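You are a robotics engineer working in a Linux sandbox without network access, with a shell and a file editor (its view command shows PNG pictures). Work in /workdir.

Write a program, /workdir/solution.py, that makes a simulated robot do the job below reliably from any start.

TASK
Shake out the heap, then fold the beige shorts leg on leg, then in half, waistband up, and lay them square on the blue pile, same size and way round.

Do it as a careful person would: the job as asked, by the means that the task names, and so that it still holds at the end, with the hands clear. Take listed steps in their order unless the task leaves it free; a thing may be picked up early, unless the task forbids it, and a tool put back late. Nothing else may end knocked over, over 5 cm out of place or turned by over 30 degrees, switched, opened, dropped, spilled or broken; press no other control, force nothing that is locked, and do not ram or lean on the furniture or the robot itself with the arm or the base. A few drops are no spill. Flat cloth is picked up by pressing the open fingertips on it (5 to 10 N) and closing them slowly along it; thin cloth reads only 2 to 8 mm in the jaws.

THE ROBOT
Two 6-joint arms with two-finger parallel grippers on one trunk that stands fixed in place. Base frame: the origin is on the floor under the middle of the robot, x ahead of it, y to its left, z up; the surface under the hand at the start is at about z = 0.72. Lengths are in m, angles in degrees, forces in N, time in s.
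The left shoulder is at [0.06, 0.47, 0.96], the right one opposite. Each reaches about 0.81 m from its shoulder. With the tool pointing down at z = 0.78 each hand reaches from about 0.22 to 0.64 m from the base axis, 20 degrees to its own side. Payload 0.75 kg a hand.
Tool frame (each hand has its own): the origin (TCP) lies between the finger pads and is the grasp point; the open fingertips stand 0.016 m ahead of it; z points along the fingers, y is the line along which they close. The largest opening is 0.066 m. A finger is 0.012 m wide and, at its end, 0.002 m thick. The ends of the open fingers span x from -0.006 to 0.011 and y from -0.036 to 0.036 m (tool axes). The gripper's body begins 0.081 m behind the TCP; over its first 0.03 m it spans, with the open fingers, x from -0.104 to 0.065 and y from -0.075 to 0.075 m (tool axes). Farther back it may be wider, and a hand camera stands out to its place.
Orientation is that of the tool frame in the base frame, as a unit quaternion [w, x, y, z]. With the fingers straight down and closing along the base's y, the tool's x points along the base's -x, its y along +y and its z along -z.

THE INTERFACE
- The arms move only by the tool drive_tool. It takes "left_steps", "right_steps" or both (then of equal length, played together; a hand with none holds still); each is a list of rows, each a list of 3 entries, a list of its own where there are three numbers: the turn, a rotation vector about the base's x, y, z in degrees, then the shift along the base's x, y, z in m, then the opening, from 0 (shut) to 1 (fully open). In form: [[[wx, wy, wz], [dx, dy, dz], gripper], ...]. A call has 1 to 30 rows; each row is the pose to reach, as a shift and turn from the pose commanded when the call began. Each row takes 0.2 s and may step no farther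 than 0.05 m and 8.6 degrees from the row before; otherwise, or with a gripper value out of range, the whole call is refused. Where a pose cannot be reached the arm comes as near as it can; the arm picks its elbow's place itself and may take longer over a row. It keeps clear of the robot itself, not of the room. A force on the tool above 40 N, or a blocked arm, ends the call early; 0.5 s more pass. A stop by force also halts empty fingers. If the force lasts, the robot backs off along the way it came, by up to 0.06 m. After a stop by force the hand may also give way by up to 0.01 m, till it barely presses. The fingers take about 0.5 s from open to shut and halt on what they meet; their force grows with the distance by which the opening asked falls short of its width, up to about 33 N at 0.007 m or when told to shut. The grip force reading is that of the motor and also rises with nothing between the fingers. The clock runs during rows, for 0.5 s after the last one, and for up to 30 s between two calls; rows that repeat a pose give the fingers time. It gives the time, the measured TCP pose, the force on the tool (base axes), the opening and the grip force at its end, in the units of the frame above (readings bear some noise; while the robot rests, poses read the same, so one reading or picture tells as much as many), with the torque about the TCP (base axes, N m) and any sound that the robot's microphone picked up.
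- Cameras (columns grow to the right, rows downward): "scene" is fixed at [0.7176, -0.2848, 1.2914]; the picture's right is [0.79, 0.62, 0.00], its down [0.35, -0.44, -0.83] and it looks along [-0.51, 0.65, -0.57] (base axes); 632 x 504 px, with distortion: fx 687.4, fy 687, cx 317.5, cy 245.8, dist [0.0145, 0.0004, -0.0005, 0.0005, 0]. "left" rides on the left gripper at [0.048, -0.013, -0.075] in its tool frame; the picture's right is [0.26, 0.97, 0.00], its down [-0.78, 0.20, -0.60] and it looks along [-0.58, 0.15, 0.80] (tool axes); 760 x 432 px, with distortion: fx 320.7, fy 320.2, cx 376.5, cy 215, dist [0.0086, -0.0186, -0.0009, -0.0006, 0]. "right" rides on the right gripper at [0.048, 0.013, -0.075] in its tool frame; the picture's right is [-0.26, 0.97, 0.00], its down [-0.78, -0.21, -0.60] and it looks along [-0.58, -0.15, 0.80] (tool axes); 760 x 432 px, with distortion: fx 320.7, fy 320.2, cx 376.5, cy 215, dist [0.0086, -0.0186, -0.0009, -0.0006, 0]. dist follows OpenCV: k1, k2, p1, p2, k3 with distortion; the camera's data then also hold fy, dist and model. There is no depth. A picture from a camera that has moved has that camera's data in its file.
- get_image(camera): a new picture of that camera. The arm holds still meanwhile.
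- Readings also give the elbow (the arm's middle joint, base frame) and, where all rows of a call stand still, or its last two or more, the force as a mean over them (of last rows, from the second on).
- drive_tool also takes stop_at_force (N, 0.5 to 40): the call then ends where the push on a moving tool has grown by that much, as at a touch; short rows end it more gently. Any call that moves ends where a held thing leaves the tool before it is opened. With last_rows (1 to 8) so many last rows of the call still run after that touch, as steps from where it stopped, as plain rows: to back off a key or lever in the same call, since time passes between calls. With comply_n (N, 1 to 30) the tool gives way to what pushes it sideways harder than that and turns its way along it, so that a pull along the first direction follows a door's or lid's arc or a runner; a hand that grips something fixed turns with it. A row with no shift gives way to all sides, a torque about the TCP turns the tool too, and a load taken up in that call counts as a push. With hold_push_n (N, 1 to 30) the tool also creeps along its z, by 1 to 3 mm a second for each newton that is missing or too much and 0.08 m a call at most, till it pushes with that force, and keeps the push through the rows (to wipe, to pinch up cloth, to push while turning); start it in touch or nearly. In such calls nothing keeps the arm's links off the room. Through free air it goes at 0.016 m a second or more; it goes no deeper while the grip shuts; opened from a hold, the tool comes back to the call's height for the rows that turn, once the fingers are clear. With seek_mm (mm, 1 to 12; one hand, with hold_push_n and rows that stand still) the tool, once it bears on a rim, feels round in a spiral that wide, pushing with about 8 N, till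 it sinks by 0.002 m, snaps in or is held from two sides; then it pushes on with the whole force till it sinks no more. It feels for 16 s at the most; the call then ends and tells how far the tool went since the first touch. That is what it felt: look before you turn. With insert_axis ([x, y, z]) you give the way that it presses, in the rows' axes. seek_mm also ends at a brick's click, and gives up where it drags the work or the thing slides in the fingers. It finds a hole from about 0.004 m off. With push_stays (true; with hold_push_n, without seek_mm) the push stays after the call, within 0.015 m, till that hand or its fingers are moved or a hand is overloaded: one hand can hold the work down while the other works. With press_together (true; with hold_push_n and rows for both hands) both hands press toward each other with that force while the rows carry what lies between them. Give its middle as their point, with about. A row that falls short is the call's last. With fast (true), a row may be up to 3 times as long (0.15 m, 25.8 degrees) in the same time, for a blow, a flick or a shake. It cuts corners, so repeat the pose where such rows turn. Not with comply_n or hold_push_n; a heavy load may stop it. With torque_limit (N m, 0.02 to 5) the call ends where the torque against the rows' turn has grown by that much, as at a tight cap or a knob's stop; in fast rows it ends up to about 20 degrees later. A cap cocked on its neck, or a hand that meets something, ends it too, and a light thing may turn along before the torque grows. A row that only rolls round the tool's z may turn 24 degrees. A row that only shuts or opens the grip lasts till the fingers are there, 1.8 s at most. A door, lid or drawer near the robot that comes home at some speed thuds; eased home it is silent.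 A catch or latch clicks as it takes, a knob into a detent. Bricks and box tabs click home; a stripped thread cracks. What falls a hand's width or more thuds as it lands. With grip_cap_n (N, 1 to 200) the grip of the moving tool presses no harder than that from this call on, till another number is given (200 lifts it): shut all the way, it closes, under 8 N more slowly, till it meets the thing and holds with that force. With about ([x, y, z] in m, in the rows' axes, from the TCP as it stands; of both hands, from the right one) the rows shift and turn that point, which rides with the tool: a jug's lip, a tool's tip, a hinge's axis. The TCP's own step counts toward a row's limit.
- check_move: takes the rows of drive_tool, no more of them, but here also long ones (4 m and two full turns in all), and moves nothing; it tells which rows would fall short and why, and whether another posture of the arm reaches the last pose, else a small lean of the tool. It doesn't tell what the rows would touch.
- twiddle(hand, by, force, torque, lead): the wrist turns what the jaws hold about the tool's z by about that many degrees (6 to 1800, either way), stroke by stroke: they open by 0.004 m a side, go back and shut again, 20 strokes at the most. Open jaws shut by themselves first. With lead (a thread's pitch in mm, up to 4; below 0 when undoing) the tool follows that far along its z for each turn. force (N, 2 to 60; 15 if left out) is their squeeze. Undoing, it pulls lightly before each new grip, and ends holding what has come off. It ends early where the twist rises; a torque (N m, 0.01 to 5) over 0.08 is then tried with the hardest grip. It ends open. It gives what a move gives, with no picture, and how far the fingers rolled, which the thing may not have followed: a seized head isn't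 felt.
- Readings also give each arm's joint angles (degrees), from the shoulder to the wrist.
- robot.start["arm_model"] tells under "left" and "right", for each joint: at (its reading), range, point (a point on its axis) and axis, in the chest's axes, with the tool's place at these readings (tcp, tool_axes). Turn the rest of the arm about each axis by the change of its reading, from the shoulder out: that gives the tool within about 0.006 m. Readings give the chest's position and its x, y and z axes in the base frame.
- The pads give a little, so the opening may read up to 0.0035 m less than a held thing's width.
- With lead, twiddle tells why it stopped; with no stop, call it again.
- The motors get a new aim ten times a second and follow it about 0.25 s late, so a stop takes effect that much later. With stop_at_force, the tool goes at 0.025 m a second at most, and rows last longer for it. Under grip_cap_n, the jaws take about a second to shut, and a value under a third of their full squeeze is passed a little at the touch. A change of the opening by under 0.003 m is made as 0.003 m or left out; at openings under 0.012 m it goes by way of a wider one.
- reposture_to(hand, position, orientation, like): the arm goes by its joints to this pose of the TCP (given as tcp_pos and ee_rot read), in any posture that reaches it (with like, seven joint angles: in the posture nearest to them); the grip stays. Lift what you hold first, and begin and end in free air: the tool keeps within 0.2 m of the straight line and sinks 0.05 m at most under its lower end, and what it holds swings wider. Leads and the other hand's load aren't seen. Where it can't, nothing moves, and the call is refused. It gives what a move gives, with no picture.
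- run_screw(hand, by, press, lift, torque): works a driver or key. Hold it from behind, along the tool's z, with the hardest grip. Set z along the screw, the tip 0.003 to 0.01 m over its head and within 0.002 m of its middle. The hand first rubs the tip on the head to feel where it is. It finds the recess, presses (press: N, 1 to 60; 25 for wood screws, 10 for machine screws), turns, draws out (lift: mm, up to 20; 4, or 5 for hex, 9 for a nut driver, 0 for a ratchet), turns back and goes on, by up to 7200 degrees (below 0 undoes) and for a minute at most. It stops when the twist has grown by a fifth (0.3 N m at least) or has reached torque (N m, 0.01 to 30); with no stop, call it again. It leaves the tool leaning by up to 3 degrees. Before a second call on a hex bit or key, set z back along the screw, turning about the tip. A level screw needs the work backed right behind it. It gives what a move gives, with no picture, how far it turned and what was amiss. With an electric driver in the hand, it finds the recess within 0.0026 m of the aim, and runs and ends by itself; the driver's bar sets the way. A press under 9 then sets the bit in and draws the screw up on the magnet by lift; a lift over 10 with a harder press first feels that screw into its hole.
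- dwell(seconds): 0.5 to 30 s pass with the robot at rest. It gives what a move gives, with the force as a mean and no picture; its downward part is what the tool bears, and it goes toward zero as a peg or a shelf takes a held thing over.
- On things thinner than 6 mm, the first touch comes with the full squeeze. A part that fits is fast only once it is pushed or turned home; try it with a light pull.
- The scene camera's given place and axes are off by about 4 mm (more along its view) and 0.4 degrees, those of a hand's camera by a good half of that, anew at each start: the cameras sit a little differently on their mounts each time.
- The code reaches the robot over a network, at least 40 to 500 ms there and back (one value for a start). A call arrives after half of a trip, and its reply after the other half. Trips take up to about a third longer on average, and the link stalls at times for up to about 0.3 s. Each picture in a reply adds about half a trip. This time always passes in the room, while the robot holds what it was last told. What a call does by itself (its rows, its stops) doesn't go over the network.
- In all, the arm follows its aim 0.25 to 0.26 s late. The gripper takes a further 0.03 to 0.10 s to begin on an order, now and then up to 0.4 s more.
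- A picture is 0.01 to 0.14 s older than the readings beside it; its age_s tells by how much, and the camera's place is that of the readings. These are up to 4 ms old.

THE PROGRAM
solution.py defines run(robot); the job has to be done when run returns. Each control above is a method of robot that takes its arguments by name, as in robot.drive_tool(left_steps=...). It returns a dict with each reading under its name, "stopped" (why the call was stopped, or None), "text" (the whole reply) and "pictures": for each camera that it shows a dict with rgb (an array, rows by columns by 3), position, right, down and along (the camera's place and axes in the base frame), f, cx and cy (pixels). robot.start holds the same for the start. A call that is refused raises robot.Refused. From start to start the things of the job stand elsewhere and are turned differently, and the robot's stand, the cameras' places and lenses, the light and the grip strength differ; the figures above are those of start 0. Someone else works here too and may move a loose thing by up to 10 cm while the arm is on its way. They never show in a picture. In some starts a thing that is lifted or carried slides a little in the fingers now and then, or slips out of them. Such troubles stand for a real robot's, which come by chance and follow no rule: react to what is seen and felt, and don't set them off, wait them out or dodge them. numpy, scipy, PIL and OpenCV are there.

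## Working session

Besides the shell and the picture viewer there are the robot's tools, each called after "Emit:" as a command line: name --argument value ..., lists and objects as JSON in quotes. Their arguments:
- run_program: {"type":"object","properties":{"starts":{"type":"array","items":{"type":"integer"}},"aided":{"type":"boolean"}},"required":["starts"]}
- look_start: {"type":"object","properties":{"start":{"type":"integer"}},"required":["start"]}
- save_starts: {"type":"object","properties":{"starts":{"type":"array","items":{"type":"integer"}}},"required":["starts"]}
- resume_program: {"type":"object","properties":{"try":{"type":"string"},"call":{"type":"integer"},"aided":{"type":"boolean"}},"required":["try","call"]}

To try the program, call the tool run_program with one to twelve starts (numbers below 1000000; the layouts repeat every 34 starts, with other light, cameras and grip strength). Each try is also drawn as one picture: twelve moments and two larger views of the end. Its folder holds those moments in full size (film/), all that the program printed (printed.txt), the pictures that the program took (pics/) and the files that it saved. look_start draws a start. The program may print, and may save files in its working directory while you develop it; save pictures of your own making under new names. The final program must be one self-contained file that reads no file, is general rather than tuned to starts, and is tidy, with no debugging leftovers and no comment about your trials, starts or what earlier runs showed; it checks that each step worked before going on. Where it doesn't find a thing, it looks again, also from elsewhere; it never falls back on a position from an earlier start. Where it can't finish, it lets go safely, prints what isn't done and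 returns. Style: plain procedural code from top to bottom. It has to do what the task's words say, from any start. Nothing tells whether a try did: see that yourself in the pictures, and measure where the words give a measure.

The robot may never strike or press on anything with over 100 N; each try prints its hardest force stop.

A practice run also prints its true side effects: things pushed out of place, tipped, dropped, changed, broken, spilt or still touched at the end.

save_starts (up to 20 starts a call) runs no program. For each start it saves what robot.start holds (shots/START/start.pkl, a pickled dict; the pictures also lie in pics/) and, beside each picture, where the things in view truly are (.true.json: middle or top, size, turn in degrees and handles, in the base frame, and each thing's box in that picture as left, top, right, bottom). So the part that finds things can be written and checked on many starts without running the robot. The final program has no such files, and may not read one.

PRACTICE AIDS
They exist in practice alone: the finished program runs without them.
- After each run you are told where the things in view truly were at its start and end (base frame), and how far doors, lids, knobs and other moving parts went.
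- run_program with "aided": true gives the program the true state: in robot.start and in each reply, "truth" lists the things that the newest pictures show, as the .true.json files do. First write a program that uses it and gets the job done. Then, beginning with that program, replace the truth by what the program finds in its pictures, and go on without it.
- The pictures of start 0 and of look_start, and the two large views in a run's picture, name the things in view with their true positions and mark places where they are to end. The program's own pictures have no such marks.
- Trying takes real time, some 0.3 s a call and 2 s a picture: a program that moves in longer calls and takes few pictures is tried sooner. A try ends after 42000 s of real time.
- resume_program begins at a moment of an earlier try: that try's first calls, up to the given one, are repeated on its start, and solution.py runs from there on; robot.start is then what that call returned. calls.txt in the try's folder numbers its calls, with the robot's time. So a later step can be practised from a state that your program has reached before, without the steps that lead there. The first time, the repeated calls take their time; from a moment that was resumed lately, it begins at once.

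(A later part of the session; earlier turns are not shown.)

```bash
cd /workdir/dev; cat a_arm.py
```

```text
import re

import cv2
import numpy as np
from scipy.optimize import least_squares
from scipy.spatial.transform import Rotation as Rot

HANDS = ('left', 'right')
SIDE = {'left': 1, 'right': -1}
OTHER = {'left': 'right', 'right': 'left'}
SHOULDER = {h: np.array([0.06, 0.47 * SIDE[h], 0.96]) for h in HANDS}
UPPER_ARM, FOREARM, HAND, ELBOW_OFFSET = 0.3059, 0.30, 0.20, 11.3
TIP_DEPTH, GRIP_DEPTH, HALF_OPENING = 0.016, 0.012, 0.033
GRIPPER = [(x, side * y, z) for side in (1, -1) for x, y, z in
           ((0, 0.01, 0.015), (0, 0.04, -0.03), (0, 0.08, -0.07), (-0.105, 0.04, -0.07), (0.075, 0.04, -0.07))]
DOWN = Rot.from_quat([0, 1, 0, 0])
TABLE = 0.72
BOARD_THICKNESS, PILE_HEIGHT, BASKET_HEIGHT = 0.008, 0.04, 0.09
UP, BACK = np.array([0.0, 0.0, 1.0]), np.array([-0.9, 0.0])
CELL, MAP_ORIGIN, MAP_SHAPE = 0.002, np.array([0.08, -0.7]), (880, 480)
GREEN, TAN, BLUE, GREY_BLUE, HIDDEN = 1, 2, 3, 4, 5
OPEN_FINGERS = (((0, 135), (280, 113), (280, 150), (135, 432), (0, 432)),
                ((473, 195), (488, 167), (700, 275), (760, 290), (760, 432), (524, 432)))
SHUT_FINGERS = (((700, 432), (696, 305), (540, 246), (481, 212), (380, 146), (253, 190), (177, 172), (115, 250), (105, 432)),)
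SURVEY_POSES = ((0.35, 0.4, 1.12, 15, -80), (0.32, 0.22, 1.15, 5, 0), (0.35, 0.42, 1.12, 15, 80),
                (0.42, 0.48, 1.15, 30, 165), (0.42, 0.15, 1.13, 38, 165))
SWING, STAND, NEAREST, FARTHEST = 40, 0.155, 0.255, 0.695
PUSH, SQUEEZE, WALL_GRIP = 9, 14, 20
BITE, SWEEP, MARGIN, HEM = 0.04, 0.025, 0.019, 0.035
ONE_CORNER, WHOLE_BAND, BOTH_HEMS, BOTH_LEGS, BULKY = 0.0042, 0.0036, 0.003, 0.0046, 0.01
INSET, SKID, SLACK, WIDEST_GAP = 0.018, 0.005, 0.02, 0.036
WAIST_SPAN, LIFT = 0.365, 0.045
RISE, LEG, SLANT, ROLL = 0.278, 0.2, 0.017, 0.008
HEAVIEST, DRIFT, SPRING_BACK = np.array([-0.028, 0]), -7, np.array([0.011, 0.009, 1.5])
DOUBLED = np.array([(-0.275, 0.004), (-0.1, -0.003), (0.08, 0), (0.197, 0.012), (0.215, 0.275), (0.08, 0.277), (0, 0.268),
                    (-0.12, 0.242), (-0.26, 0.196)])
HANDIEST = np.array([0.575, 0.105, 103])
PULLS = ((0.19, 0.132), (0.17, 0.165), (0.16, 0.2), (0.16, 0.24))
LEG_TRACK = ((-0.355, 0.34, 0.06), (-0.35, 0.29, 0.025), (-0.235, 0.195, 0.075), (-0.14, 0.085, 0.075), (-0.07, 0.05, 0.04),
             (0, 0.028, 0.04))
HALF_TRACK = ((0.335, 0.325, 0.06), (0.325, 0.275, 0.025), (0.275, 0.215, 0.045), (0.18, 0.116, 0.05), (0.14, 0.075, 0.06),
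              (0.07, 0.05, 0.04), (0, 0.028, 0.04))
WRISTS = ((-80, -30), (-20, -50))
NEAT, UNTIDY, PATIENCE = 0.025, 0.034, 380

S = {}


# ---------------------------------------------------------------- geometry

def wrap(angle):
    return (angle + 180) % 360 - 180


def heading(v):
    return np.degrees(np.arctan2(v[1], v[0]))


def towards(angle):
    return np.array([np.cos(np.radians(angle)), np.sin(np.radians(angle))])


def unit(v):
    return np.asarray(v, float) / (np.linalg.norm(v, axis=-1, keepdims=True) + 1e-12)


def at(xy, z):
    return np.array([xy[0], xy[1], z], float)


def within(place, points):
    """Points given along and to the left of a place (x, y, heading), in the base frame."""
    return place[:2] + np.asarray(points) @ np.array([towards(place[2]), towards(place[2] + 90)])


def seen_from(place, points):
    """Points of the base frame, along and to the left of a place."""
    return (np.asarray(points) - place[:2]) @ np.array([towards(place[2]), towards(place[2] + 90)]).T


def turn_z(angle):
    return Rot.from_euler('z', angle, degrees=True)


def orient(yaw, lean=0, lean_to=0):
    """Tool pointing down, its -x along yaw, then tipped so that it points towards lean_to."""
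    return Rot.from_rotvec(np.radians(lean) * at(towards(lean_to - 90), 0)) * turn_z(yaw) * DOWN


def azimuth(h, p):
    return heading(np.asarray(p)[:2] - SHOULDER[h][:2])


def distance(h, p):
    return np.linalg.norm(np.asarray(p)[:2] - SHOULDER[h][:2])


def radial(h, p, lean=0, twist=0):
    """Tool leaning outward in the plane of the arm."""
    return orient(azimuth(h, p) + twist, lean, azimuth(h, p))


def forward(h, q):
    """Tool position and rotation matrix from pan, lift, elbow, roll, pitch and twist."""
    upper, fore, wrist = Rot.from_euler('ZYZ', [[q[0], q[1] + ELBOW_OFFSET, 0], [q[0], q[1] + q[2], 0], q[3:]],
                                        degrees=True).as_matrix()
    tool = fore @ wrist
    return SHOULDER[h] + upper[:, 2] * UPPER_ARM + fore[:, 2] * FOREARM + tool[:, 2] * HAND, tool


def inverse(h, p, tool):
    """The joint angles of a pose, and the wrist's place as seen from the shoulder."""
    wrist = np.asarray(p) - HAND * tool.apply(UP) - SHOULDER[h]
    d = np.clip(np.linalg.norm(wrist), 0.1, 0.6)
    bend = 180 - np.degrees(np.arccos((UPPER_ARM ** 2 + FOREARM ** 2 - d * d) / (2 * UPPER_ARM * FOREARM)))
    lift = np.degrees(np.arctan2(np.hypot(*wrist[:2]), wrist[2])
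                      - np.arccos((UPPER_ARM ** 2 + d * d - FOREARM ** 2) / (2 * UPPER_ARM * d)))
    fore = Rot.from_euler('ZY', [heading(wrist), lift + bend], degrees=True)
    roll, pitch, twist = (fore.inv() * tool).as_euler('ZYZ', degrees=True)
    if abs(roll) > 100:
        roll, pitch, twist = wrap(roll + 180), -pitch, wrap(twist + 180)
    return np.array([heading(wrist), lift - ELBOW_OFFSET, bend + ELBOW_OFFSET, roll, pitch, twist]), wrist


def reachable(h, p, tool, spare=0.0):
    """Whether the arm takes this pose with some room left in every joint."""
    q, wrist = inverse(h, p, tool)
    _, lift, _, roll, pitch, twist = q - S['fit'][h][6:]
    out = np.hypot(*wrist[:2]) + spare
    return (0.13 < np.hypot(out, wrist[2]) < 0.592 and out > 0.08 and lift < 68
            and abs(roll) < 85 and 12 < pitch < 120 and abs(twist) < 168)


def reach_pose(h, tip, yaw, least_lean=0, swing=0):
    """Pose with the fingertips at tip and the least lean; tip gives way, upward or inward, if no lean reaches it."""
    tip = np.array(tip, float)
    twist = np.clip(yaw - azimuth(h, tip), -160, 160)
    if tip[0] < NEAREST and tip[2] < 0.85 and least_lean == 0:
        tool = orient(azimuth(h, tip) + twist, min(45, (NEAREST - tip[0]) / 0.0013), 180)
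        return tip - GRIP_DEPTH * tool.apply(UP), tool
    for _ in range(70):
        most_lean = max(least_lean, int(np.interp(tip[2], (0.755, 0.85), (48, 90))))
        for lean in [*range(least_lean, most_lean + 1, 3), *range(least_lean - 3, -1, -3)]:
            tool = orient(azimuth(h, tip) + twist, lean, azimuth(h, tip) + swing)
            p = tip - GRIP_DEPTH * tool.apply(UP)
            if reachable(h, p, tool, 0.012):
                return p, tool
        outward = towards(azimuth(h, tip)) * np.sign(distance(h, tip) - 0.4)
        tip += 0.008 * (UP if tip[2] < 0.8 and distance(h, tip) > 0.4 else at(-outward, 0))
    return p, tool


def with_errors(h, p, tool, sign):
    """A pose as read turned into the true one (sign 1), or the other way round (sign -1)."""
    q = inverse(h, p, tool)[0]
    before, after = forward(h, q), forward(h, q + sign * S['fit'][h][6:])
    return [p + after[0] - before[0], Rot.from_matrix(after[1] @ before[1].T) * tool]


# ---------------------------------------------------------------- moving

def reading(h):
    w, x, y, z = S['reply'][h + '_ee_rot']
    return [np.array(S['reply'][h + '_tcp_pos']), Rot.from_quat([x, y, z, w])]


def measured(h):
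    return with_errors(h, *reading(h), 1)


def fingertip(h):
    p, tool = measured(h)
    return p + GRIP_DEPTH * tool.apply(UP)


def between(h, a, b, s, by_joints):
    """Pose part way from a to b, either by the joints or straight with the tool turning along with the arm."""
    grip = a[2] + (b[2] - a[2]) * s
    if by_joints:
        ends = [inverse(h, *e[:2])[0] for e in (a, b)]
        p, axes = forward(h, ends[0] + (ends[1] - ends[0]) * s)
        return [p, Rot.from_matrix(axes), grip]
    ends = [(turn_z(-azimuth(h, e[0])) * e[1] * DOWN.inv()).as_euler('YXZ') for e in (a, b)]
    p = a[0] + (b[0] - a[0]) * s
    return [p, turn_z(azimuth(h, p)) * Rot.from_euler('YXZ', ends[0] + (ends[1] - ends[0]) * s) * DOWN, grip]


def row_sizes(paths):
    return np.array([(np.linalg.norm(a[0] - b[0]), np.degrees((a[1] * b[1].inv()).magnitude()))
                     for rows in paths for a, b in zip(rows, rows[1:])])


def way(p=None, tool=None, grip=None, step=0.048, rows=1, by_joints=False):
    """A waypoint; what is left out stays as it is. step is the longest row, rows their least number."""
    return {'pose': [None if p is None else np.array(p, float), tool, grip], 'step': step, 'rows': rows,
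            'by_joints': by_joints}


def plan(ways):
    """The poses to send for these waypoints, row by row, and the row at which each waypoint is reached."""
    path, arrivals = {h: [S['sent'][h][:2] + S[h][2:]] for h in ways}, []
    for points in zip(*ways.values()):
        goal, least = {}, 1
        for h, w in zip(ways, points):
            w['pose'] = pose = [old if new is None else new for old, new in zip(S[h], w['pose'])]
            least = max(least, w['rows'], int(np.ceil(np.linalg.norm(pose[0] - S[h][0]) / w['step'] - 1e-6)))
            S[h], goal[h] = list(pose), with_errors(h, *pose[:2], -1) + pose[2:]
        for count in range(least, least + 60):
            shares = np.arange(count + 1) / count
            if not arrivals and any(w['by_joints'] for w in points):
                shares = np.r_[0, np.linspace(0.35 / count, 1, count + 1)]
            part = {h: [between(h, path[h][-1], goal[h], s, w['by_joints'] or count > least + 20) for s in shares]
                    for h, w in zip(ways, points)}
            if (row_sizes(part.values()) < [0.14, 24]).all():
                break
        for h in ways:
            path[h] += part[h][1:]
        arrivals.append(len(path[h]) - 1)
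    return path, arrivals


def move(ways, hold=0, tries=3, **options):
    """Drives each hand through its waypoints, all in step; after a stop it goes on more slowly. False if it fell short."""
    path, arrivals = plan(ways)
    path = {h: rows + rows[-1:] * hold for h, rows in path.items()}
    fast = {'fast': True} if (row_sizes(path.values()) > [0.0498, 8.5]).any() else {}
    for first in range(0, arrivals[-1] + hold, 30):
        steps = {h + '_steps': [[np.degrees((r[1] * rows[first][1].inv()).as_rotvec()).round(4).tolist(),
                                 (r[0] - rows[first][0]).round(6).tolist(), float(np.clip(r[2], 0, 1))]
                                for r in rows[first + 1:first + 31]] for h, rows in path.items()}
        try:
            reply = S['reply'] = S['robot'].drive_tool(**steps, **fast, **options)
        except S['robot'].Refused:
            import traceback; note('REFUSED', traceback.format_exc()[-200:])  # DEV
            for h, rows in path.items():
                S[h], S['sent'][h] = measured(h) + rows[first][2:], rows[first]
            return False
        short = ' '.join(str(reply[key]) for key in reply if 'reach' in key)
        if reply['stopped'] or short:
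            note('STOPPED', reply['stopped'], short, arrivals)  # DEV
            row = first + int((re.findall(r'row (\d+)', reply['stopped'] or short) + [1])[0])
            for h in ways:
                S[h], S['sent'][h] = measured(h) + path[h][row][2:], reading(h)
            done = int(np.searchsorted(arrivals[:-1], row)) + bool(short)
            if tries == 1 or done == len(arrivals):
                return False
            rest = {h: [dict(w, step=min(w['step'], 0.04)) for w in points[done:]] for h, points in ways.items()}
            return move(rest, hold, tries - 1, **options)
    S['sent'].update({h: rows[-1] for h, rows in path.items()})
    return True
```

```bash
cd /workdir/dev; sed -n 1,420p d_job.py
```

```text
# ---------------------------------------------------------------- looking

def picture(h):
    reply = S['robot'].get_image(camera=h)
    record(h, reply)  # DEV
    view = make_view(h, reply['pictures'][h])
    return settle(view) if 'board' in S['fit'] else view


def rest_way(h):
    p = np.array([0.33, 0.42 * SIDE[h], 1.08])
    return way(p, radial(h, p, 15, 60 * SIDE[h]), 1, 0.12, by_joints=True)


def look_way(h, xy, height, swing=0):
    """Waypoint from which the hand's camera sees xy from above, between its fingers."""
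    for lean_to in azimuth(h, xy) + SIDE[h] * np.arange(swing, -41, -10):
        for lean in range(47, 100, 4):
            tool = orient(lean_to + 155 * SIDE[h], lean, lean_to)
            ray = tool.apply([-0.78, 0.13 * SIDE[h], 0.62])
            p = at(xy, TABLE) + ray * height / ray[2] - tool.apply([0.048, -0.013 * SIDE[h], -0.075])
            if reachable(h, p, tool, 0.025):
                return way(p, tool, 1, 0.12, by_joints=True)
    note('NO LOOK', h, xy)  # DEV
    return rest_way(h)


def look(targets, height, swings=(0,), parked=()):
    """Pictures from above of each hand's target."""
    views = []
    for swing in swings:
        ways = {h: [look_way(h, xy, height, swing)] for h, xy in targets.items()}
        move({**ways, **{h: [rest_way(h)] for h in parked}}, hold=1)
        views += [picture(h) for h in targets]
    return views


def watch():
    """A picture of the pile and what lies beside it, from the right hand high on its own side."""
    wrist = at(SHOULDER['right'][:2] + 0.4 * towards(azimuth('right', S['pile'])), 1.38)
    tool = radial('right', wrist, 15 + np.degrees(np.arctan2(distance('right', S['pile']) - 0.53, 0.55)), -150)
    if (tool * S['right'][1].inv()).magnitude() > np.radians(5):
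        move({'right': [way(wrist + HAND * tool.apply(UP), tool, 1, 0.12, by_joints=True)]}, hold=1)
    return picture('right')


def survey():
    """Looks round, calibrates the cameras and finds table, pile, heap and basket."""
    views = [make_view(h, start) for h, start in S['robot'].start['pictures'].items()]
    for rise in (0.0, 0.1):
        for x, y, z, lean, twist in SURVEY_POSES:
            move({h: [way([x, y * SIDE[h], z + rise], radial(h, [x, y * SIDE[h]], lean, twist * SIDE[h]), 1, 0.1)]
                  for h in HANDS}, hold=1)
            views += [picture(h) for h in HANDS]
        table = guess_table(views)
        if table is None:
            continue
        S['fit']['table'] = table
        calibrate(views, (0.15, 0.08, 0.04))
        pile = find_pile(views)
        if pile is None:
            continue
        S['fit']['board'] = guess_board(views, fit_box(pile))
        calibrate(views, (0.04, 0.02))
        cloth, pile = find_cloth(views)[0], find_pile(views)
        if cloth is None or pile is None:
            continue
        S['pile'], S['middle'], S['basket'] = fit_box(pile), cells_of(cloth).mean(0), find_basket(views)
        S['shape'] = seen_from(place_of(S['pile']), outline(pile))
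        S['clutter'] = np.zeros(MAP_SHAPE, bool) if S['basket'] is None else box_mask(S['basket'], 0.008)
        S['near'] = np.sort(box_corners(S['fit']['table'])[:, 0])[:2].mean()
        note('survey', S['near'], S['basket'], S['pile'], S['fit']['left'][6:].round(1), S['fit']['right'][6:].round(1))  # DEV
        return True
    return False


# ---------------------------------------------------------------- handling cloth

def touch_point(xy, tool, level=TABLE):
    """Where the TCP is when the fingertips touch this level at xy."""
    axes = tool.as_matrix()
    tip = TIP_DEPTH * axes[:, 2]
    return at(xy - tip[:2], level - tip[2] - min(0.011 * axes[2, 0], -0.006 * axes[2, 0]))


def clears_clutter(p, tool):
    """Whether the gripper keeps off what else stands on the table."""
    body = p + tool.apply(GRIPPER)
    return not (sample(S['clutter'], body) & (body[:, 2] < TABLE + BASKET_HEIGHT + 0.005)).any()


def has_room(p, tool):
    """Whether the gripper and the wrist keep off the clutter and off the robot's own stand."""
    along = tool.apply(UP)[0]
    return p[0] - 0.07 * along > NEAREST and p[0] - 0.29 * along > NEAREST - 0.08 and clears_clutter(p, tool)


def clears_left_arm(left, p, tool):
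    """Whether the right gripper keeps to the right of the left arm in its pose left."""
    wrist = (left[0] - 0.27 * left[1].apply(UP))[:2]
    body = p + tool.apply([[0, 0, -HAND], [-0.085, 0, -0.11]])
    return seen_from(np.r_[wrist, azimuth('left', wrist)], body[:, :2])[:, 1].max() < -0.095


def pinch_tool(h, places, yaws, leeway=30, best_lean=0, left=None):
    """The tool with level fingertips and about the best lean that reaches the places, its pads about along one of yaws."""
    choices = [(abs(off) * 20 / max(leeway, 1) + abs(lean - best_lean) + 25 * rank, yaw + off, lean)
               for rank, yaw in enumerate(yaws) for off in range(-leeway, leeway + 1, 10) for lean in range(-36, 46, 4)]
    for _, yaw, lean in sorted(choices):
        tool = orient(yaw, lean, yaw if abs(wrap(yaw - azimuth(h, places[0]))) < 90 else yaw + 180)
        if all(has_room(p, tool) and reachable(h, p - 0.01 * UP, tool, 0.012) and (not left or clears_left_arm(left, p, tool))
               for p in (touch_point(xy, tool) for xy in places)):
            return tool
    return None


def edge_bite(h, point, outward, yaws, **limits):
    """A pinch over an edge: one finger pins the cloth, the other sweeps in from beside it."""
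    start = point + outward * (HALF_OPENING - BITE)
    places = [start, start - outward * SWEEP]
    return places + [pinch_tool(h, places, yaws, **limits)]


def ridge_bite(h, edge, outward, yaw, inset, offs=range(0, 91, 10), left=None):
    """A pinch of all layers next to an edge: both fingers stand on the cloth, with the pads as near yaw as the arm allows."""
    for off in offs:
        place = edge - outward * max(inset, MARGIN + HALF_OPENING * towards(off)[1])
        tool = pinch_tool(h, [place], [yaw - SIDE[h] * off], 0, left=left)
        if tool is not None:
            break
    return [place, place - 0.002 * outward, tool]


def corner_bite(h, corner, facing, depth, **limits):
    """A pinch across the tip of a corner."""
    inward = unit(sum(corner['edges']))
    place = corner['point'] + inward * (depth + corner['blunt'])
    return [place, place + 0.003 * inward, pinch_tool(h, [place], [heading(inward) + facing], 50, **limits)]


def holds(hands, least=0.0005, most=0.035):
    return all(least < S['reply'][h + '_width'] < most for h in hands)


def has_time():
    """Whether it is early enough to shake the shorts out once more."""
    return S['reply']['time_s'] < PATIENCE


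def press(touch):
    """Sinks the fingertips of each hand onto its touch point till they push on the cloth."""
    for h in touch:
        S['sent'][h] = reading(h)
    push = {'hold': 5, 'tries': 1, 'hold_push_n': PUSH, 'insert_axis': [0, 0, -1]}
    if not move({h: [way(touch[h] + 0.004 * UP, rows=3)] for h in touch}, **push):
        move({h: [way(rows=3)] for h in touch}, **push)
    report('press', touch)  # DEV
    for h in touch:
        S[h][0] = at(S[h][0], measured(h)[0][2] - 0.005)
        S['sent'][h] = with_errors(h, *S[h][:2], -1)


def pinch(bites, cloth=None, opening=1.0, trust=1.0, level=TABLE):
    """Presses the open fingertips down and closes them; a bite is where they land, where they meet, and the tool."""
    if any(tool is None for _, _, tool in bites.values()):
        note('no tool', {h: b[0].round(3) for h, b in bites.items()})  # DEV
        return False
    S['facing'].update({h: 90 * np.sign(tool.apply([-1, 0, 0])[1]) for h, (_, _, tool) in bites.items()})
    touch = {h: touch_point(start - SKID * towards(azimuth(h, start)), tool, level) for h, (start, _, tool) in bites.items()}
    ways = {}
    for h, (_, _, tool) in bites.items():
        back = -tool.apply(UP) if cloth is not None and tool.apply([1, 0, 0])[2] < 0 else UP
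        above = way(touch[h] + 0.09 * back + 0.08 * UP, tool, 1, 0.11, by_joints=True)
        ways[h] = [above if turn == h else way() for turn in bites] + [way(touch[h] + 0.09 * back)]
    if not move(ways):
        return False
    tag('hover')  # DEV
    for h in bites if cloth is not None else ():
        shift = cloth_shift(picture(h), cloth, bites[h][0])
        if shift is None:
            return False
        touch[h][:2] += trust * shift
    move({h: [way(touch[h] + 0.055 * UP, grip=opening), way(touch[h] + 0.025 * UP)] for h in bites})
    report('low', bites)  # DEV
    press(touch)
    meet = {h: S[h][0] + at(end - start, 0) for h, (start, end, _) in bites.items()}
    move({h: [way(meet[h], grip=0.15, rows=5), way(meet[h] + 0.006 * UP, grip=0)] for h in bites}, hold=1, grip_cap_n=200)
    report('shut', bites)  # DEV
    move({h: [way(meet[h] + 0.012 * UP, grip=0), way(rows=2), way(meet[h] + 0.05 * UP, rows=2)] for h in bites},
         grip_cap_n=SQUEEZE)
    report('lift', bites)  # DEV
    if not holds(bites, 0.0012):
        release(bites)
        return False
    return True


def release(hands, away=np.zeros(2), rise=0.0):
    """Opens the fingers, and on leaving wipes what stood up between them down towards away."""
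    ways = {}
    for h in hands:
        p, tool = S[h][:2]
        ways[h] = []
        for far, up, grip, rows in ((0.01, 0.002 + rise, 0.55, 3), (0.04, 0.01 + rise, 0.55, 3), (0.048, 0.05, 0.55, 2),
                                    (0.03, 0.13, 1, 2)):
            pose = np.maximum(p + at(far * away, up), [min(p[0], NEAREST + 0.01), -1, 0]), tool
            if not (reachable(h, *pose) and clears_clutter(*pose)):
                pose = carry(h, pose[0] + GRIP_DEPTH * tool.apply(UP), tool_yaw(h), lean=30)['pose'][:2]
            ways[h].append(way(*pose, grip, rows=rows))
    move(ways, grip_cap_n=200)


def set_back(hands, shift=np.zeros(2)):
    """Lowers what was just pinched onto the table again, and lets go."""
    move({h: [way(S[h][0] + at(shift, -0.035), rows=3)] for h in hands})
    release(hands)


def pinch_layers(bites, cloth, thickness):
    """Pinches, and again with a hand whose jaws read too thin or too thick; whether they read thick enough in the end."""
    for attempt, depth in enumerate((0.0, 0.011, 0.022, 0.022)):
        amiss = {h: [point + depth * (not holds([h], BULKY)) * unit(end - start) for point in (start, end)] + [tool]
                 for h, (start, end, tool) in bites.items() if not holds([h], thickness, BULKY if attempt < 3 else 0.035)}
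        if not amiss:
            break
        held = [h for h in amiss if holds([h])]
        if held:
            set_back(held)
        pinch(amiss, cloth if len(amiss) == len(bites) else None)
    return holds(bites, thickness)


def carry(h, tip, yaw, step=0.048, lean=0):
    """Waypoint that brings the fingertips to tip, or as far above it as the clutter asks for."""
    for rise in np.arange(0, 0.13, 0.01):
        p, tool = reach_pose(h, np.r_[max(tip[0], STAND), tip[1], tip[2] + rise], yaw, lean)
        if all(clears_clutter(p + at(0.02 * towards(angle), -0.012), tool) for angle in range(0, 360, 90)):
            break
    return way(p, tool, step=step)


def tool_yaw(h):
    """The yaw that the hand's tool would have if it stood upright, counted on from the arm's own heading."""
    _, _, z, w = (S[h][1] * DOWN.inv()).as_quat()
    return azimuth(h, S[h][0]) + wrap(2 * np.degrees(np.arctan2(z, w)) - azimuth(h, S[h][0]))


def dangle(xy, z, wrist, step):
    """Waypoint for the left hand while the shorts hang from it; wrist is its twist and its swing."""
    return way(*reach_pose('left', at(xy, z), azimuth('left', xy) + wrist[0], 42, wrist[1]), step=step, by_joints=True)


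def shake(hands, times):
    move({h: [way(S[h][0] - 0.1 * k * UP, step=0.12) for _ in range(times) for k in (1, 0)] for h in hands}, hold=1)
    report('shake', hands)  # DEV
    return holds(hands)


def carry_between(span, stations):
    """Carries an edge between the hands; a station is its middle, its yaw, the row length and the tools' lean."""
    move({h: [carry(h, middle + at(SIDE[h] * span / 2 * towards(yaw + 90), 0), yaw + S['facing'][h], step, lean)
              for middle, yaw, step, lean in stations] for h in HANDS})
    return holds(HANDS)


def fling(lane):
    """Shakes the shorts by their waistband, swings them out along the lane and draws them back to its start."""
    far = max((s for s in np.arange(0.2, 0.42, 0.01)
               if all(distance(h, within(lane, (s, SIDE[h] * WAIST_SPAN / 2))) < FARTHEST for h in HANDS)), default=0.2)
    stroke = np.interp(far, (0.25, 0.33), (0.35, 0.3))
    track = [(far - stroke, 1.31, 0.08, 57), (far, 1.27, stroke / 2.9, 66), (far + 0.008, 1.265, 0.1, 66),
             (far + 0.008, 1.16, 0.12, 63), (far - 0.03, 1.06, 0.12, 54), (0.13, 0.86, 0.07, 27), (0.03, 0.77, 0.045, 0),
             (0, TABLE + 0.012, 0.03, 0)]
    stations = [(at(within(lane, (s, 0)), z), lane[2], step, lean) for s, z, step, lean in track]
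    if not (carry_between(WAIST_SPAN - 0.05, [([0.36, lane[1], 1.0], 0, 0.06, 30)])
            and carry_between(WAIST_SPAN, stations[:1]) and shake(HANDS, 3)):
        return False
    snap('scene', 'spread'); note('fling', lane, float(far))  # DEV
    return carry_between(WAIST_SPAN, stations[1:])


def free_lane():
    """The place from which the table is free for the open shorts, between the pile and the basket."""
    pile, basket = box_corners(S['fit']['board'])[2, 1], cells_of(S['clutter'])[:, 1].max(initial=-1)
    return np.array([max(0.31, S['near'] + 0.08), min(pile - 0.225, np.clip(basket + 0.19, 0.03, 0.07)), 5])


def put_down(by_corner=False):
    """Shakes out whatever the hands still hold, draws it down onto the free lane, and lets go."""
    lane, held = free_lane(), [h for h in HANDS if holds([h])]
    track = [at(within(lane, (s, 0)), z) for s, z in ((0.12, 1.33), (0.33, 1.15), (0.3, 0.95), (0.14, 0.79), (0.03, TABLE + 0.02))]
    if len(held) == 2:
        carry_between(np.linalg.norm(fingertip('left') - fingertip('right')), [(at(track[0], 1.0), 0, 0.06, 33)])
        release(['left'])
    for h in held[-1:]:
        move({OTHER[h]: [rest_way(OTHER[h])]})
        move({h: [carry(h, track[0], tool_yaw(h), 0.08)]})
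        shake([h], 2)
        move({h: [carry(h, p, tool_yaw(h), 0.06) for p in track[1:]]})
        S['tip'], S['shunned'] = ((fingertip(h)[:2], BACK), None) if by_corner else (None, fingertip(h)[:2])
        S['middle'] = within(lane, (0.16, 0))
        release([h], BACK)


# ---------------------------------------------------------------- making room

def mark_basket(place):
    S['basket'][[0, 1, 4]] = place
    S['clutter'] = box_mask(S['basket'], 0.008)


def see_basket():
    """Looks for the basket about where it was left; whether it was seen."""
    tag('basket')  # DEV
    guess, shape = place_of(S['basket']), box_corners(S['basket'] * [0, 0, 1, 1, 0])
    for height, swing in ((0.5, 0), (0.58, -20)):
        seen = basket_evidence(look({'right': guess[:2]}, height, (swing,), ['left']))
        place = best_fit(seen, shape, guess, guess[:2], 0.3, 60)
        note('basket', place, [TR.get('work basket', {}).get(k) for k in ('centre', 'yaw')])  # DEV
        if seen[polygon_mask(within(place, shape))].mean() > 0.45:
            mark_basket(place)
            return True
    return False


def wall_pose(place):
    """The pose in which the right hand holds the near end of the basket's right wall when the basket is at place."""
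    p = at(within(place, [0.05, 0] - S['basket'][2:4] / 2), TABLE + BASKET_HEIGHT - 0.014)
    tools = [orient(place[2], lean, place[2]) for lean in sorted(range(0, 57, 2), key=lambda lean: abs(lean - 32))]
    return p, next((tool for tool in tools if reachable('right', p, tool, 0.008)), tools[0])


def slide_basket(goal):
    """The right hand slides the basket by its wall to the place goal; whether it was then seen there."""
    for _ in range(3):
        poses = [wall_pose(place) for place in np.linspace(place_of(S['basket']), goal, 5)]
        p, tool = poses[0]
        if move({'right': [way(p + 0.1 * UP, tool, 1, 0.11, by_joints=True), way(p + 0.05 * UP), way(p, rows=2)]}, tries=1):
            move({'right': [way(grip=0, rows=4)]}, hold=1, grip_cap_n=WALL_GRIP)
        if holds(['right']):
            move({'right': [way(*pose, step=0.03) for pose in poses[1:]]})
            mark_basket(goal)
        p, tool = S['right'][:2]
        move({'right': [way(grip=0.7, rows=3), way(p + 0.06 * (UP - tool.apply(UP)), rows=3)]}, grip_cap_n=200)
        if not see_basket():
            return False
        if np.linalg.norm(S['basket'][:2] - goal[:2]) < 0.025 and abs(S['basket'][4] - goal[2]) < 12:
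            return True
    return False


def far_corner():
    """The place in the table's far right corner where the basket is out of the way."""
    table = S['fit']['table']
    return np.r_[within(place_of(table), ((table - S['basket'])[2:4] / 2 - 0.012) * [1, -1]), table[4]]


# ---------------------------------------------------------------- shaking out

def take_first_corner():
    """The left hand pinches the corner that looks most like one of the waistband's; the right one fetches it if need be."""
    for attempt in range(4):
        tag('heap')  # DEV
        cloth, bare = find_cloth(look({'left': S['middle']}, 0.42 + 0.04 * attempt, (0, SWING), ['right']))
        if cloth is None:
            continue
        S['middle'] = cells_of(cloth).mean(0)
        corners = [corner for corner in sorted(find_corners(cloth, bare), key=roundness)
                   if S['shunned'] is None or np.linalg.norm(corner['point'] - S['shunned']) > 0.07]
        corners = (find_tip(cloth, *S['tip']) if S['tip'] else []) + corners
        dev_corner(corners, (2, 3))  # DEV
        choices = ((h, corner, corner_bite(h, corner, facing, 0.016)) for corner in corners[:3]
                   for h, facing in (('left', 180), ('right', 0), ('right', 180)))
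        h, corner, bite = next((choice for choice in choices if choice[2][2] is not None), (None,) * 3)
        if not (bite and pinch({h: bite}, cloth, 0.72, 0)):
            continue
        S['shunned'] = None
        if h == 'right':
            put_down(by_corner=True)
        elif attempt >= 2 or holds([h], most=ONE_CORNER):
            return True
        else:
            outward = -unit(sum(corner['edges']))
            S['tip'] = corner['point'] + 0.03 * outward, outward
            set_back([h], 0.03 * outward)
    return False


def far_corners(cloth, bare, goal):
    """The corners near goal that may end the waistband, whose other end the left hand holds."""
    held, found = fingertip('left'), []
    for corner in find_corners(cloth, bare):
        span, to_hand = np.linalg.norm(at(corner['point'], TABLE) - held), unit(held[:2] - corner['point'])
        if (0.26 < span < 0.38 and max(edge @ to_hand for edge in corner['edges']) > 0.3
                and np.linalg.norm(corner['point'] - goal) < 0.13 and roundness(corner) < 8):
            found.append(corner)
    dev_corner(sorted(found, key=roundness), (2, 3), find_corners(cloth, bare), held)  # DEV
    return sorted(found, key=roundness)


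def take_second_corner():
    """Shakes the shorts from the left hand, lays them out in a curve, and pinches the waistband's far corner."""
    goal = np.array([max(0.33, S['near'] + 0.14), min(0.05, box_corners(S['fit']['board'])[:, 1].min() - 0.24)])
    shear = np.array([[1, max(0.05 - goal[1], 0) / 0.55], [0, 1]])
    over_pile = PILE_HEIGHT * (goal[1] < 0.05)
    curve = (((-0.033, 0.295), 1.37 + 1.5 * over_pile, 0.1), ((-0.043, 0.32), 1.26 + over_pile, 0.08), ((0.06, 0.04), 1.09, 0.07),
             ((0.1, -0.072), 1.02, 0.06), ((0.2, -0.077), 0.95, 0.05), ((0.275, -0.07), 0.875, 0.04))
    peeling = (((0.285, 0.03), (-0.01, -0.075), 0.4), ((0.25, 0.16), (0.02, -0.11), 0.43), ((0.16, 0.26), (0.02, -0.11), 0.43))
    for wrist in WRISTS:
        here, twist = S['left'][0], -inverse('left', *S['left'][:2])[0][5]
        move({'left': [dangle(here[:2], here[2] + 0.1, (twist, 0), 0.05),
                       dangle(goal + [0.055, 0.05], 1.41 + over_pile, wrist, 0.08)],
              'right': [way(), rest_way('right')]})
        if not shake(['left'], 2):
            return False
        dev_hang()  # DEV
        move({'left': [dangle(goal + offset @ shear, z, wrist, step) for offset, z, step in curve]})
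        for offset, aim, height in peeling:
```

```bash
cd /workdir/dev; sed -n 420,790p d_job.py
```

```text
        for offset, aim, height in peeling:
            move({'left': [dangle(goal + offset @ shear, 0.875, wrist, 0.04)]})
            S['tip'], S['middle'] = None, goal + [0.1, 0.08]
            if not holds(['left']):
                return False
            tag('fan%d' % (100 * offset[1]))  # DEV
            cloth, bare = find_cloth(look({'right': goal + aim}, height))
            for corner in far_corners(cloth, bare, goal)[:1] if cloth is not None else ():
                if pinch({'right': corner_bite('right', corner, 0, 0.018, best_lean=28)}, cloth, 0.72):
                    S['facing'] = {'left': 90, 'right': 90}
                    return holds(HANDS)
        tag('x')  # DEV
        move({'right': [rest_way('right')]})
    return False


def lay_flat(unroll):
    """Flings the shorts out and lets go; the right hand may first draw them on to unroll. Gives the waistband's ends."""
    lane = free_lane()
    S['middle'] = within(lane, (0.1, 0))
    if not fling(lane):
        return None
    ends = np.array([fingertip(h)[:2] + [-0.03, INSET * SIDE[h]] for h in HANDS])
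    if not unroll:
        release(HANDS, BACK)
        return ends
    drag = 0.05 * towards(lane[2] - 90)
    release(['left'], BACK)
    move({'right': [way(S['right'][0] + at(drag, 0.006), rows=4)]})
    release(['right'], BACK)
    return ends + 0.7 * drag


def coverage(bare, left, right):
    """The share of the table that is covered, of what open shorts would cover behind a waistband with these ends."""
    shape = [(0.0, 0.18), (0.2, 0.24), (0.4, 0.24), (0.4, -0.24), (0.2, -0.24), (0.0, -0.18)]
    return 1 - bare[polygon_mask(within(np.r_[(left + right) / 2, heading(left - right) - 90], shape))].mean()


def shake_out():
    """From the heap to shorts that lie open with their waistband towards the robot; gives them and their centre line."""
    if not (take_first_corner() and take_second_corner()):
        return None
    ends = lay_flat(True)
    for attempt, (least_cover, least_width) in enumerate(((1.0, 1.0), (0.9, 0.368), (0.89, 0.362), (0.87, 0.355))):
        if ends is None:
            break
        tag('flat')  # DEV
        cloth, bare = find_cloth(look({h: S['middle'] + [0.01, 0.16 * SIDE[h]] for h in HANDS}, 0.58))
        if cloth is None:
            break
        left, right = ends = waist_ends(cloth, *ends)
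        width, across, down = np.linalg.norm(left - right), unit(left - right), towards(heading(left - right) - 90)
        waist, covered = edge_point(cloth, (left + right) / 2, -down), coverage(bare, left, right)
        length = (edge_point(cloth, waist + (RISE + LEG) * down, down, 0.07) - waist) @ down
        note('flat', left, right, float(width), float(covered)); truth('flat'); note('centre', waist, float(length))  # DEV
        S['tip'] = left, unit(across - down)
        if length > 0.42 and covered > least_cover and least_width < width < 0.395:
            return cloth, waist, down, length
        bites = {h: edge_bite(h, end - SIDE[h] * across * INSET, -down, [heading(-SIDE[h] * across)]) for h, end in zip(HANDS, ends)}
        if attempt == 3 or covered < 0.5 or attempt and (length < 0.42 or covered < 0.8 or width > 0.4):
            pinch({'right': bites['right']}, cloth)
            break
        if pinch(bites, cloth):
            ends = lay_flat(attempt and width < 0.362)
    put_down(by_corner=True)
    return None


# ---------------------------------------------------------------- folding

def free_table(overlap):
    """How far each cell lies from the table's edge, the basket and the board, whose rim may be overlapped."""
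    return depth_in(box_mask(S['fit']['table']) & ~S['clutter'] & ~box_mask(S['fit']['board'], -overlap))


def clearance(room, place, corners):
    """The least room along the outline with these corners at a place."""
    return sample(room, within(place, np.linspace(corners, np.roll(corners, 1, 0), 6))).min()


def doubled_place():
    """Where the doubled shorts are to lie: as near as there is room to where both hands reach their fold line best."""
    room = free_table(0.04)

    def cost(place):
        return (((place - HANDIEST) / [0.03, 0.04, 6]) ** 2).sum() + 3 * np.exp(-clearance(room, place, DOUBLED * [1, 1.1]) / 0.02)

    return min((np.array([x, y, turn]) for x in np.arange(0.56, 0.63, 0.01) for y in np.arange(-0.04, 0.2, 0.01)
                for turn in range(85, 110, 3)), key=cost)


def folded_place():
    """Where the corner between both folds is to lie so that the shorts trail from there square onto the pile."""
    room, goal, final = free_table(0.01), box_corners(S['pile'])[1], S['pile'][4]

    def cost(place):
        length = np.linalg.norm(goal - place[:2])
        steer = 0.19 * (final - place[2]) / length
        astray = wrap(heading(goal - place[:2]) - (final + place[2]) / 2 - 123 - steer)
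        far_left, far_right, near_right = within(place, [(0.335, -0.02), (0.335, -0.25), (0, -0.25)])
        margins = np.r_[clearance(room, place, [(0, 0), (0.34, 0), (0.34, -0.2), (0.26, -0.31), (0, -0.3)]),
                        near_right[0] - NEAREST, 0.77 - distance('left', far_left), 0.77 - distance('right', far_right)]
        return np.exp(-margins / 0.02).sum() + (steer / 25) ** 2 + (astray / 12) ** 2 + length

    return min((np.array([x, y, turn]) for x in np.arange(0.28, 0.52, 0.015) for y in np.arange(0.04, 0.46, 0.015)
                for turn in range(-45, 11, 5)), key=cost)


def hang_and_lay(span, track, lane, lean):
    """Lifts the line between the hands till both halves hang from it, then lays them down along the lane to its start."""
    tips = [fingertip(h)[:2] for h in HANDS]
    here = np.r_[np.mean(tips, 0), heading(tips[0] - tips[1]) - 90]
    S['facing'] = {h: tool_yaw(h) - here[2] for h in HANDS}
    turning = np.linspace(here, np.r_[within(lane, (0.2 * np.sign(track[0][0]), 0)), lane[2]], 5)
    rising = [(at(turning[1], 0.97), turning[1, 2], 0.05, lean)] + [(at(p, 1.17), p[2], 0.07, 0) for p in turning[2:]]
    if not (carry_between(span, rising) and shake(HANDS, 2)):
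        return False
    snap('scene', 'line'); report('hung'); note('span', float(span), float(np.linalg.norm(fingertip('left') - fingertip('right'))))  # DEV
    scale = min(1, (within(lane, (0, span / 2))[0] - STAND) / max(-track[0][0] * towards(lane[2])[0], CELL))
    return carry_between(span, [(at(within(lane, (scale * s, 0)), TABLE + z), lane[2], step, lean) for s, z, step in track])


def take_inseams(waist, down):
    """The right hand draws the waistband up till the left one can pinch both legs; gives how far from their hems it did."""
    across = towards(heading(down) + 90)
    for x, height in PULLS:
        tag('gap%d' % PULLS.index((x, height)))  # DEV
        top = waist + (x - waist[0]) * down
        hem = top + np.sqrt((RISE + LEG - 0.06) ** 2 - height ** 2) * down
        move({'right': [carry('right', at(xy, TABLE + height), tool_yaw('right'), 0.035) for xy in ((S['right'][0][:2] + top) / 2, top)]})
        report('pull', ['right'])  # DEV
        if not holds(['right']):
            break
        views = look({'left': hem - 0.027 * down}, 0.41, (10,))
        cloth, bare = find_cloth(views)
        if cloth is None:
            continue
        seam = find_inseam(views[0], edge_point(cloth, hem, down, 0.07), down)
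        ends = np.array([edge_point(cloth, seam + side * across, down) for side in (0.04, -0.04)])
        inset = HEM + np.ptp(ends @ down) / 2
        line = ends.mean(0) - inset * down + np.outer(np.arange(-0.04, 0.041, CELL), across)
        gap = line[sample(bare, line)]
        middle = (gap if len(gap) else line).mean(0)
        note('inseams', ends.mean(0), float(height), seam, middle, len(gap) * CELL, 'hem', seen_from(np.r_[hem, heading(down)], middle))  # DEV
        if len(gap) * CELL > WIDEST_GAP:
            continue
        if pinch({'left': [middle, middle - 0.002 * down, pinch_tool('left', [middle], [heading(down)], 20)]}):
            if holds(['left'], BOTH_HEMS, BULKY if (x, height) in PULLS[:2] else 0.035):
                return inset + np.ptp(ends @ down) / 4
            set_back(['left'])
    return None


def fold_legs(cloth, waist, down, length):
    """Takes the shorts up by their centre line, so that leg falls on leg, and lays them down; gives where."""
    bite = ridge_bite('right', waist + 0.004 * towards(heading(down) + 90), -down, heading(down), 0.042)
    if not pinch_layers({'right': bite}, cloth, WHOLE_BAND):
        return None
    length -= (fingertip('right')[:2] - waist) @ down
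    inset = take_inseams(waist, down)
    if inset is None:
        return None
    span, place = length - inset, doubled_place()
    lane = np.r_[within(place, (LEG - inset - span / 2 - 0.007, 0.044)), place[2] - 90]
    if not hang_and_lay(span + SLACK, LEG_TRACK, lane, 0):
        return None
    report('laid'); note('place', place)  # DEV
    S['tip'], S['middle'] = (within(place, DOUBLED[-1]), towards(place[2] + 135)), within(place, (-0.06, 0.14))
    release(HANDS, towards(place[2] - 90), 0.004)
    return place


def fold_bites(ends, place):
    """The bites at both ends of the fold line; the left hand turns aside so that the right one has its pads along it."""
    across, yaw = towards(place[2] + 90), place[2] - 90
    inners = [ridge_bite('left', ends[0], -across, yaw, MARGIN, [off]) for off in range(0, 57, 8)]
    for offs in ((0, 10), (20,), (30,), range(40, 91, 10)):
        for inner in (bite for bite in inners if bite[2] is not None):
            left = touch_point(inner[0] + 0.012 * across, inner[2]), inner[2]
            outer = ridge_bite('right', ends[1], across, yaw, 0.046, offs, left)
            if outer[2] is not None:
                dev_bites(inner, outer)  # DEV
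                return {'left': inner, 'right': outer}
    return None


def take_fold_line(planned):
    """The hands pinch all layers at both ends of the line that halves the doubled shorts, if these lie neatly."""
    for attempt in range(2):
        tag('doubled')  # DEV
        cloth, _ = find_cloth(look(dict(zip(HANDS, within(planned, [(0.09, 0.19), (-0.26, 0.15)]))), 0.55 + 0.04 * attempt))
        if cloth is None:
            continue
        place = fold_corner(cloth & ~S['clutter'], planned)
        ends = [edge_point(cloth, within(place, end), towards(place[2] + side))
                for end, side in (((-SLANT, 0), -90), ((SLANT, 0.27), 90))]
        note('doubled', place, seen_from(place, ends), 'true', seen_from(place, np.array(dev_corners())[:, :2]))  # DEV
        note('misfit', float(doubled_misfit(cloth, place)))  # DEV
        bites = fold_bites(ends, place)
        if bites is None or doubled_misfit(cloth, place) > UNTIDY and has_time():
            return False
        if pinch_layers(bites, cloth, BOTH_LEGS) or holds(HANDS):
            return True
        for h in HANDS:
            if holds([h]):
                set_back([h])
    return False


def fold_half(place):
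    """Takes the doubled shorts up by their fold line and lays them down with the waistband on top; gives where."""
    if not take_fold_line(place):
        return None
    span, place = np.linalg.norm(fingertip('left') - fingertip('right')), folded_place()
    if not hang_and_lay(span + SLACK / 2, HALF_TRACK, np.r_[within(place, (0, -0.135)), place[2]], 33):
        return None
    report('over'); note('place', place)  # DEV
    S['tip'], S['middle'] = (within(place, (RISE, -0.18)), towards(place[2] - 20)), within(place, (0.13, -0.14))
    release(['right'], towards(place[2] - 135), 0.004)
    return place


# ---------------------------------------------------------------- stacking

def see_pile():
    """Finds where the pile's top is now; whether it was seen."""
    tag('pile')  # DEV
    guess = place_of(S['pile'])
    for swing in (SWING / 2, 0, SWING):
        kind = top_view(look({'left': guess[:2]}, 0.58, (swing,), ['right'])[0], TABLE + PILE_HEIGHT - 0.005)
        seen = np.float32(np.isin(kind, (BLUE, GREY_BLUE))) - (kind == GREEN) - np.float32(0.8) * (kind == TAN)
        place = best_fit(seen, S['shape'], guess, guess[:2], 0.3, 60)
        note('pile', place - guess, float(seen[polygon_mask(within(place, S['shape']))].mean()))  # DEV
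        if seen[polygon_mask(within(place, S['shape']))].mean() > 0.4:
            S['pile'][[0, 1, 4]] = place
            S['fit']['board'][:2] += (place - guess)[:2]
            return True
    return False


def see_folded(corner):
    """Where the folded shorts lie, whose corner the left hand holds, and how far their outline is off the pile's."""
    tag('folded')  # DEV
    hand = np.r_[fingertip('left')[:2], corner[2]]
    guess = np.r_[within(hand, S['pile'][2:4] * [0.5, -0.5] - [0.03, -0.04]), corner[2]]
    behind_hand = box_mask(np.r_[within(hand, (0, 0.1)), 0.28, 0.4, corner[2]])
    for height in (0.56, 0.62):
        views = look({'right': S['middle'] + [0.02, 0.03]}, height)
        cloth, place = find_cloth(views)[0], find_shape(views, guess, hand[:2], 1)
        if cloth is not None:
            note('folded', place, 'grip', seen_from(place, hand[:2]), float(misfit(cloth, within(place, S['shape']), behind_hand))); truth('folded')  # DEV
            return place, misfit(cloth, within(place, S['shape']), behind_hand)
    return None, np.inf


def tow_path(lead, place):
    """Where to draw the point lead so that the cloth trails from place onto the pile: the places on the way, and the miss."""
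    grip, goal = seen_from(place, lead), place_of(S['pile']) + SPRING_BACK
    arm = grip - HEAVIEST
    trail = np.linalg.norm(arm) + 0.007 / np.linalg.norm(arm)

    def follow(x):
        points, turns = [lead], [place[2]]
        for steer in np.interp(np.linspace(0, 5, 20), range(6), x[1:]):
            points.append(points[-1] + x[0] / 20 * towards(turns[-1] + heading(arm) + steer))
            turns.append(turns[-1] + x[0] / 20 * (np.degrees(towards(steer)[1] / trail) + DRIFT))
        last = np.r_[within(np.r_[points[-1], turns[-1]], -grip), turns[-1]]
        return np.c_[points, turns], (last - goal) * [1, 1, 0.003]

    length = np.linalg.norm((goal - place)[:2]) + 0.01
    best = least_squares(lambda x: np.r_[follow(x)[1] / 0.003, x / [0.3, 60, 60, 60, 50, 35, 25]], np.r_[length, np.zeros(6)],
                         bounds=([0] + [-60] * 6, [1.7 * length + 0.05] + [60] * 6), x_scale=[0.1] + [20] * 6, max_nfev=30)
    track, miss = follow(best.x)
    return track, np.linalg.norm(miss)


def tow(place):
    """Draws the folded shorts onto the pile by what the left hand holds, steering by the right hand's camera."""
    slope, grip = depth_in(box_mask(S['pile'])), seen_from(place, fingertip('left')[:2])
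    yaw, lag = tool_yaw('left') - place[2], np.zeros(2)
    tag('carry')  # DEV
    for rows in (8, 7, 8, 10, 14, 20):
        lead = fingertip('left')[:2]
        track, miss = tow_path(lead, place)
        if np.linalg.norm(track[-1, :2] - lead) < 0.005 or not holds(['left']):
            break
        stops = track[rows:0:-max(1, int(0.035 / np.linalg.norm(track[1, :2] - lead)))][::-1]
        heights = TABLE + np.interp(sample(slope, stops), (-0.12, -0.06), (0.035, PILE_HEIGHT + LIFT))
        move({'left': [carry('left', at(stop[:2] + lag, z), yaw + stop[2]) for stop, z in zip(stops, heights)]})
        hand = np.r_[fingertip('left')[:2], stops[-1, 2]]
        lag = np.clip(lag + (stops[-1] - hand)[:2], -0.012, 0.012)
        place = find_shape([watch()], np.r_[within(hand, -grip), hand[2]], hand[:2], 4)
        note('towed', float(miss), 'aim', stops[-1], 'hand', fingertip('left'), 'seen', place, 'grip', seen_from(place, hand[:2]))  # DEV
    move({'left': [carry('left', at(fingertip('left')[:2] + lag, TABLE + PILE_HEIGHT + 0.024), yaw + place[2], 0.02)]})
    release(['left'], towards(place[2] + 165), 0.004)
    return place


def stack(place):
    """Brings the folded shorts square onto the pile; gives None when they lie there, else what is amiss."""
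    for attempt in range(3):
        if holds(['left']):
            place = tow(place)
        tag('end')  # DEV
        views = look({'left': place[:2]}, 0.56, (SWING, 0), ['right'])
        place = find_shape(views, place, place[:2], 0.3)
        miss = np.abs(seen_from(place_of(S['pile']), within(place, S['shape'])) - S['shape']).max()
        note('stacked', place - place_of(S['pile']), float(miss), TR.get('folded blue shorts', {}).get('centre')); truth('end'); snap('scene', 'final')  # DEV
        D['place'] = place  # DEV
        if miss < NEAT:
            blue = np.all([top_view(view, TABLE + PILE_HEIGHT / 2) == BLUE for view in views], axis=0)
            return 'the blue pile has shifted' if blobs(blue & box_mask(S['pile'], 0.12) & ~box_mask(S['pile'], 0.02)) else None
        corner = within(place, S['pile'][2:4] * [-0.5, 0.5] - [0, 0.04])
        if attempt == 2 or tow_path(corner, place)[1] > 0.015:
            break
        level = TABLE + (PILE_HEIGHT + 0.01) * sample(box_mask(S['pile']), corner)
        pinch({'left': edge_bite('left', corner, -towards(place[2]), [place[2] + 90, place[2] - 90])}, level=level)
    return 'the folded shorts lie %.1f cm off the pile' % (100 * miss)


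# ---------------------------------------------------------------- the job

def fold_and_stack():
    """Gives None when the shorts lie folded on the pile, else what is left undone."""
    while has_time():
        flat = shake_out()
        doubled = fold_legs(*flat) if flat else None
        corner = fold_half(doubled) if doubled is not None and see_pile() else None
        if corner is None:
            put_down()
            continue
        place, astray = see_folded(corner)
        if astray < UNTIDY:
            return stack(place)
        if place is not None and not has_time():
            return stack(place) or 'the shorts lie on the pile, but they are not folded neatly'
        release(['left'])
    return 'the shorts could not be folded neatly, and they are not on the pile'


def do_job():
    """Gives a list of what is left undone."""
    if not survey():
        return ['the table, the pile or the heap was not found, so the shorts are neither folded nor stacked']
    if S['basket'] is None:
        return [fold_and_stack()]
    home = place_of(S['basket'])
    slide_basket(far_corner())
    undone = [fold_and_stack()]
    see_basket()
    if not slide_basket(home):
        undone.append('the basket was not seen back in its place')
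    return undone


def run(robot):
    S.update(robot=robot, reply=robot.start, tip=None, shunned=None, facing={},
             fit={'scene': np.zeros(6), 'left': np.zeros(12), 'right': np.zeros(12)})
    S['sent'] = {h: reading(h) for h in HANDS}
    for h in HANDS:
        S[h] = measured(h) + [1.0]
    dev_start()  # DEV
    undone = do_job()
    move({h: [rest_way(h)] for h in HANDS})
    for what in filter(None, undone):
        print('Not done: %s.' % what)
```

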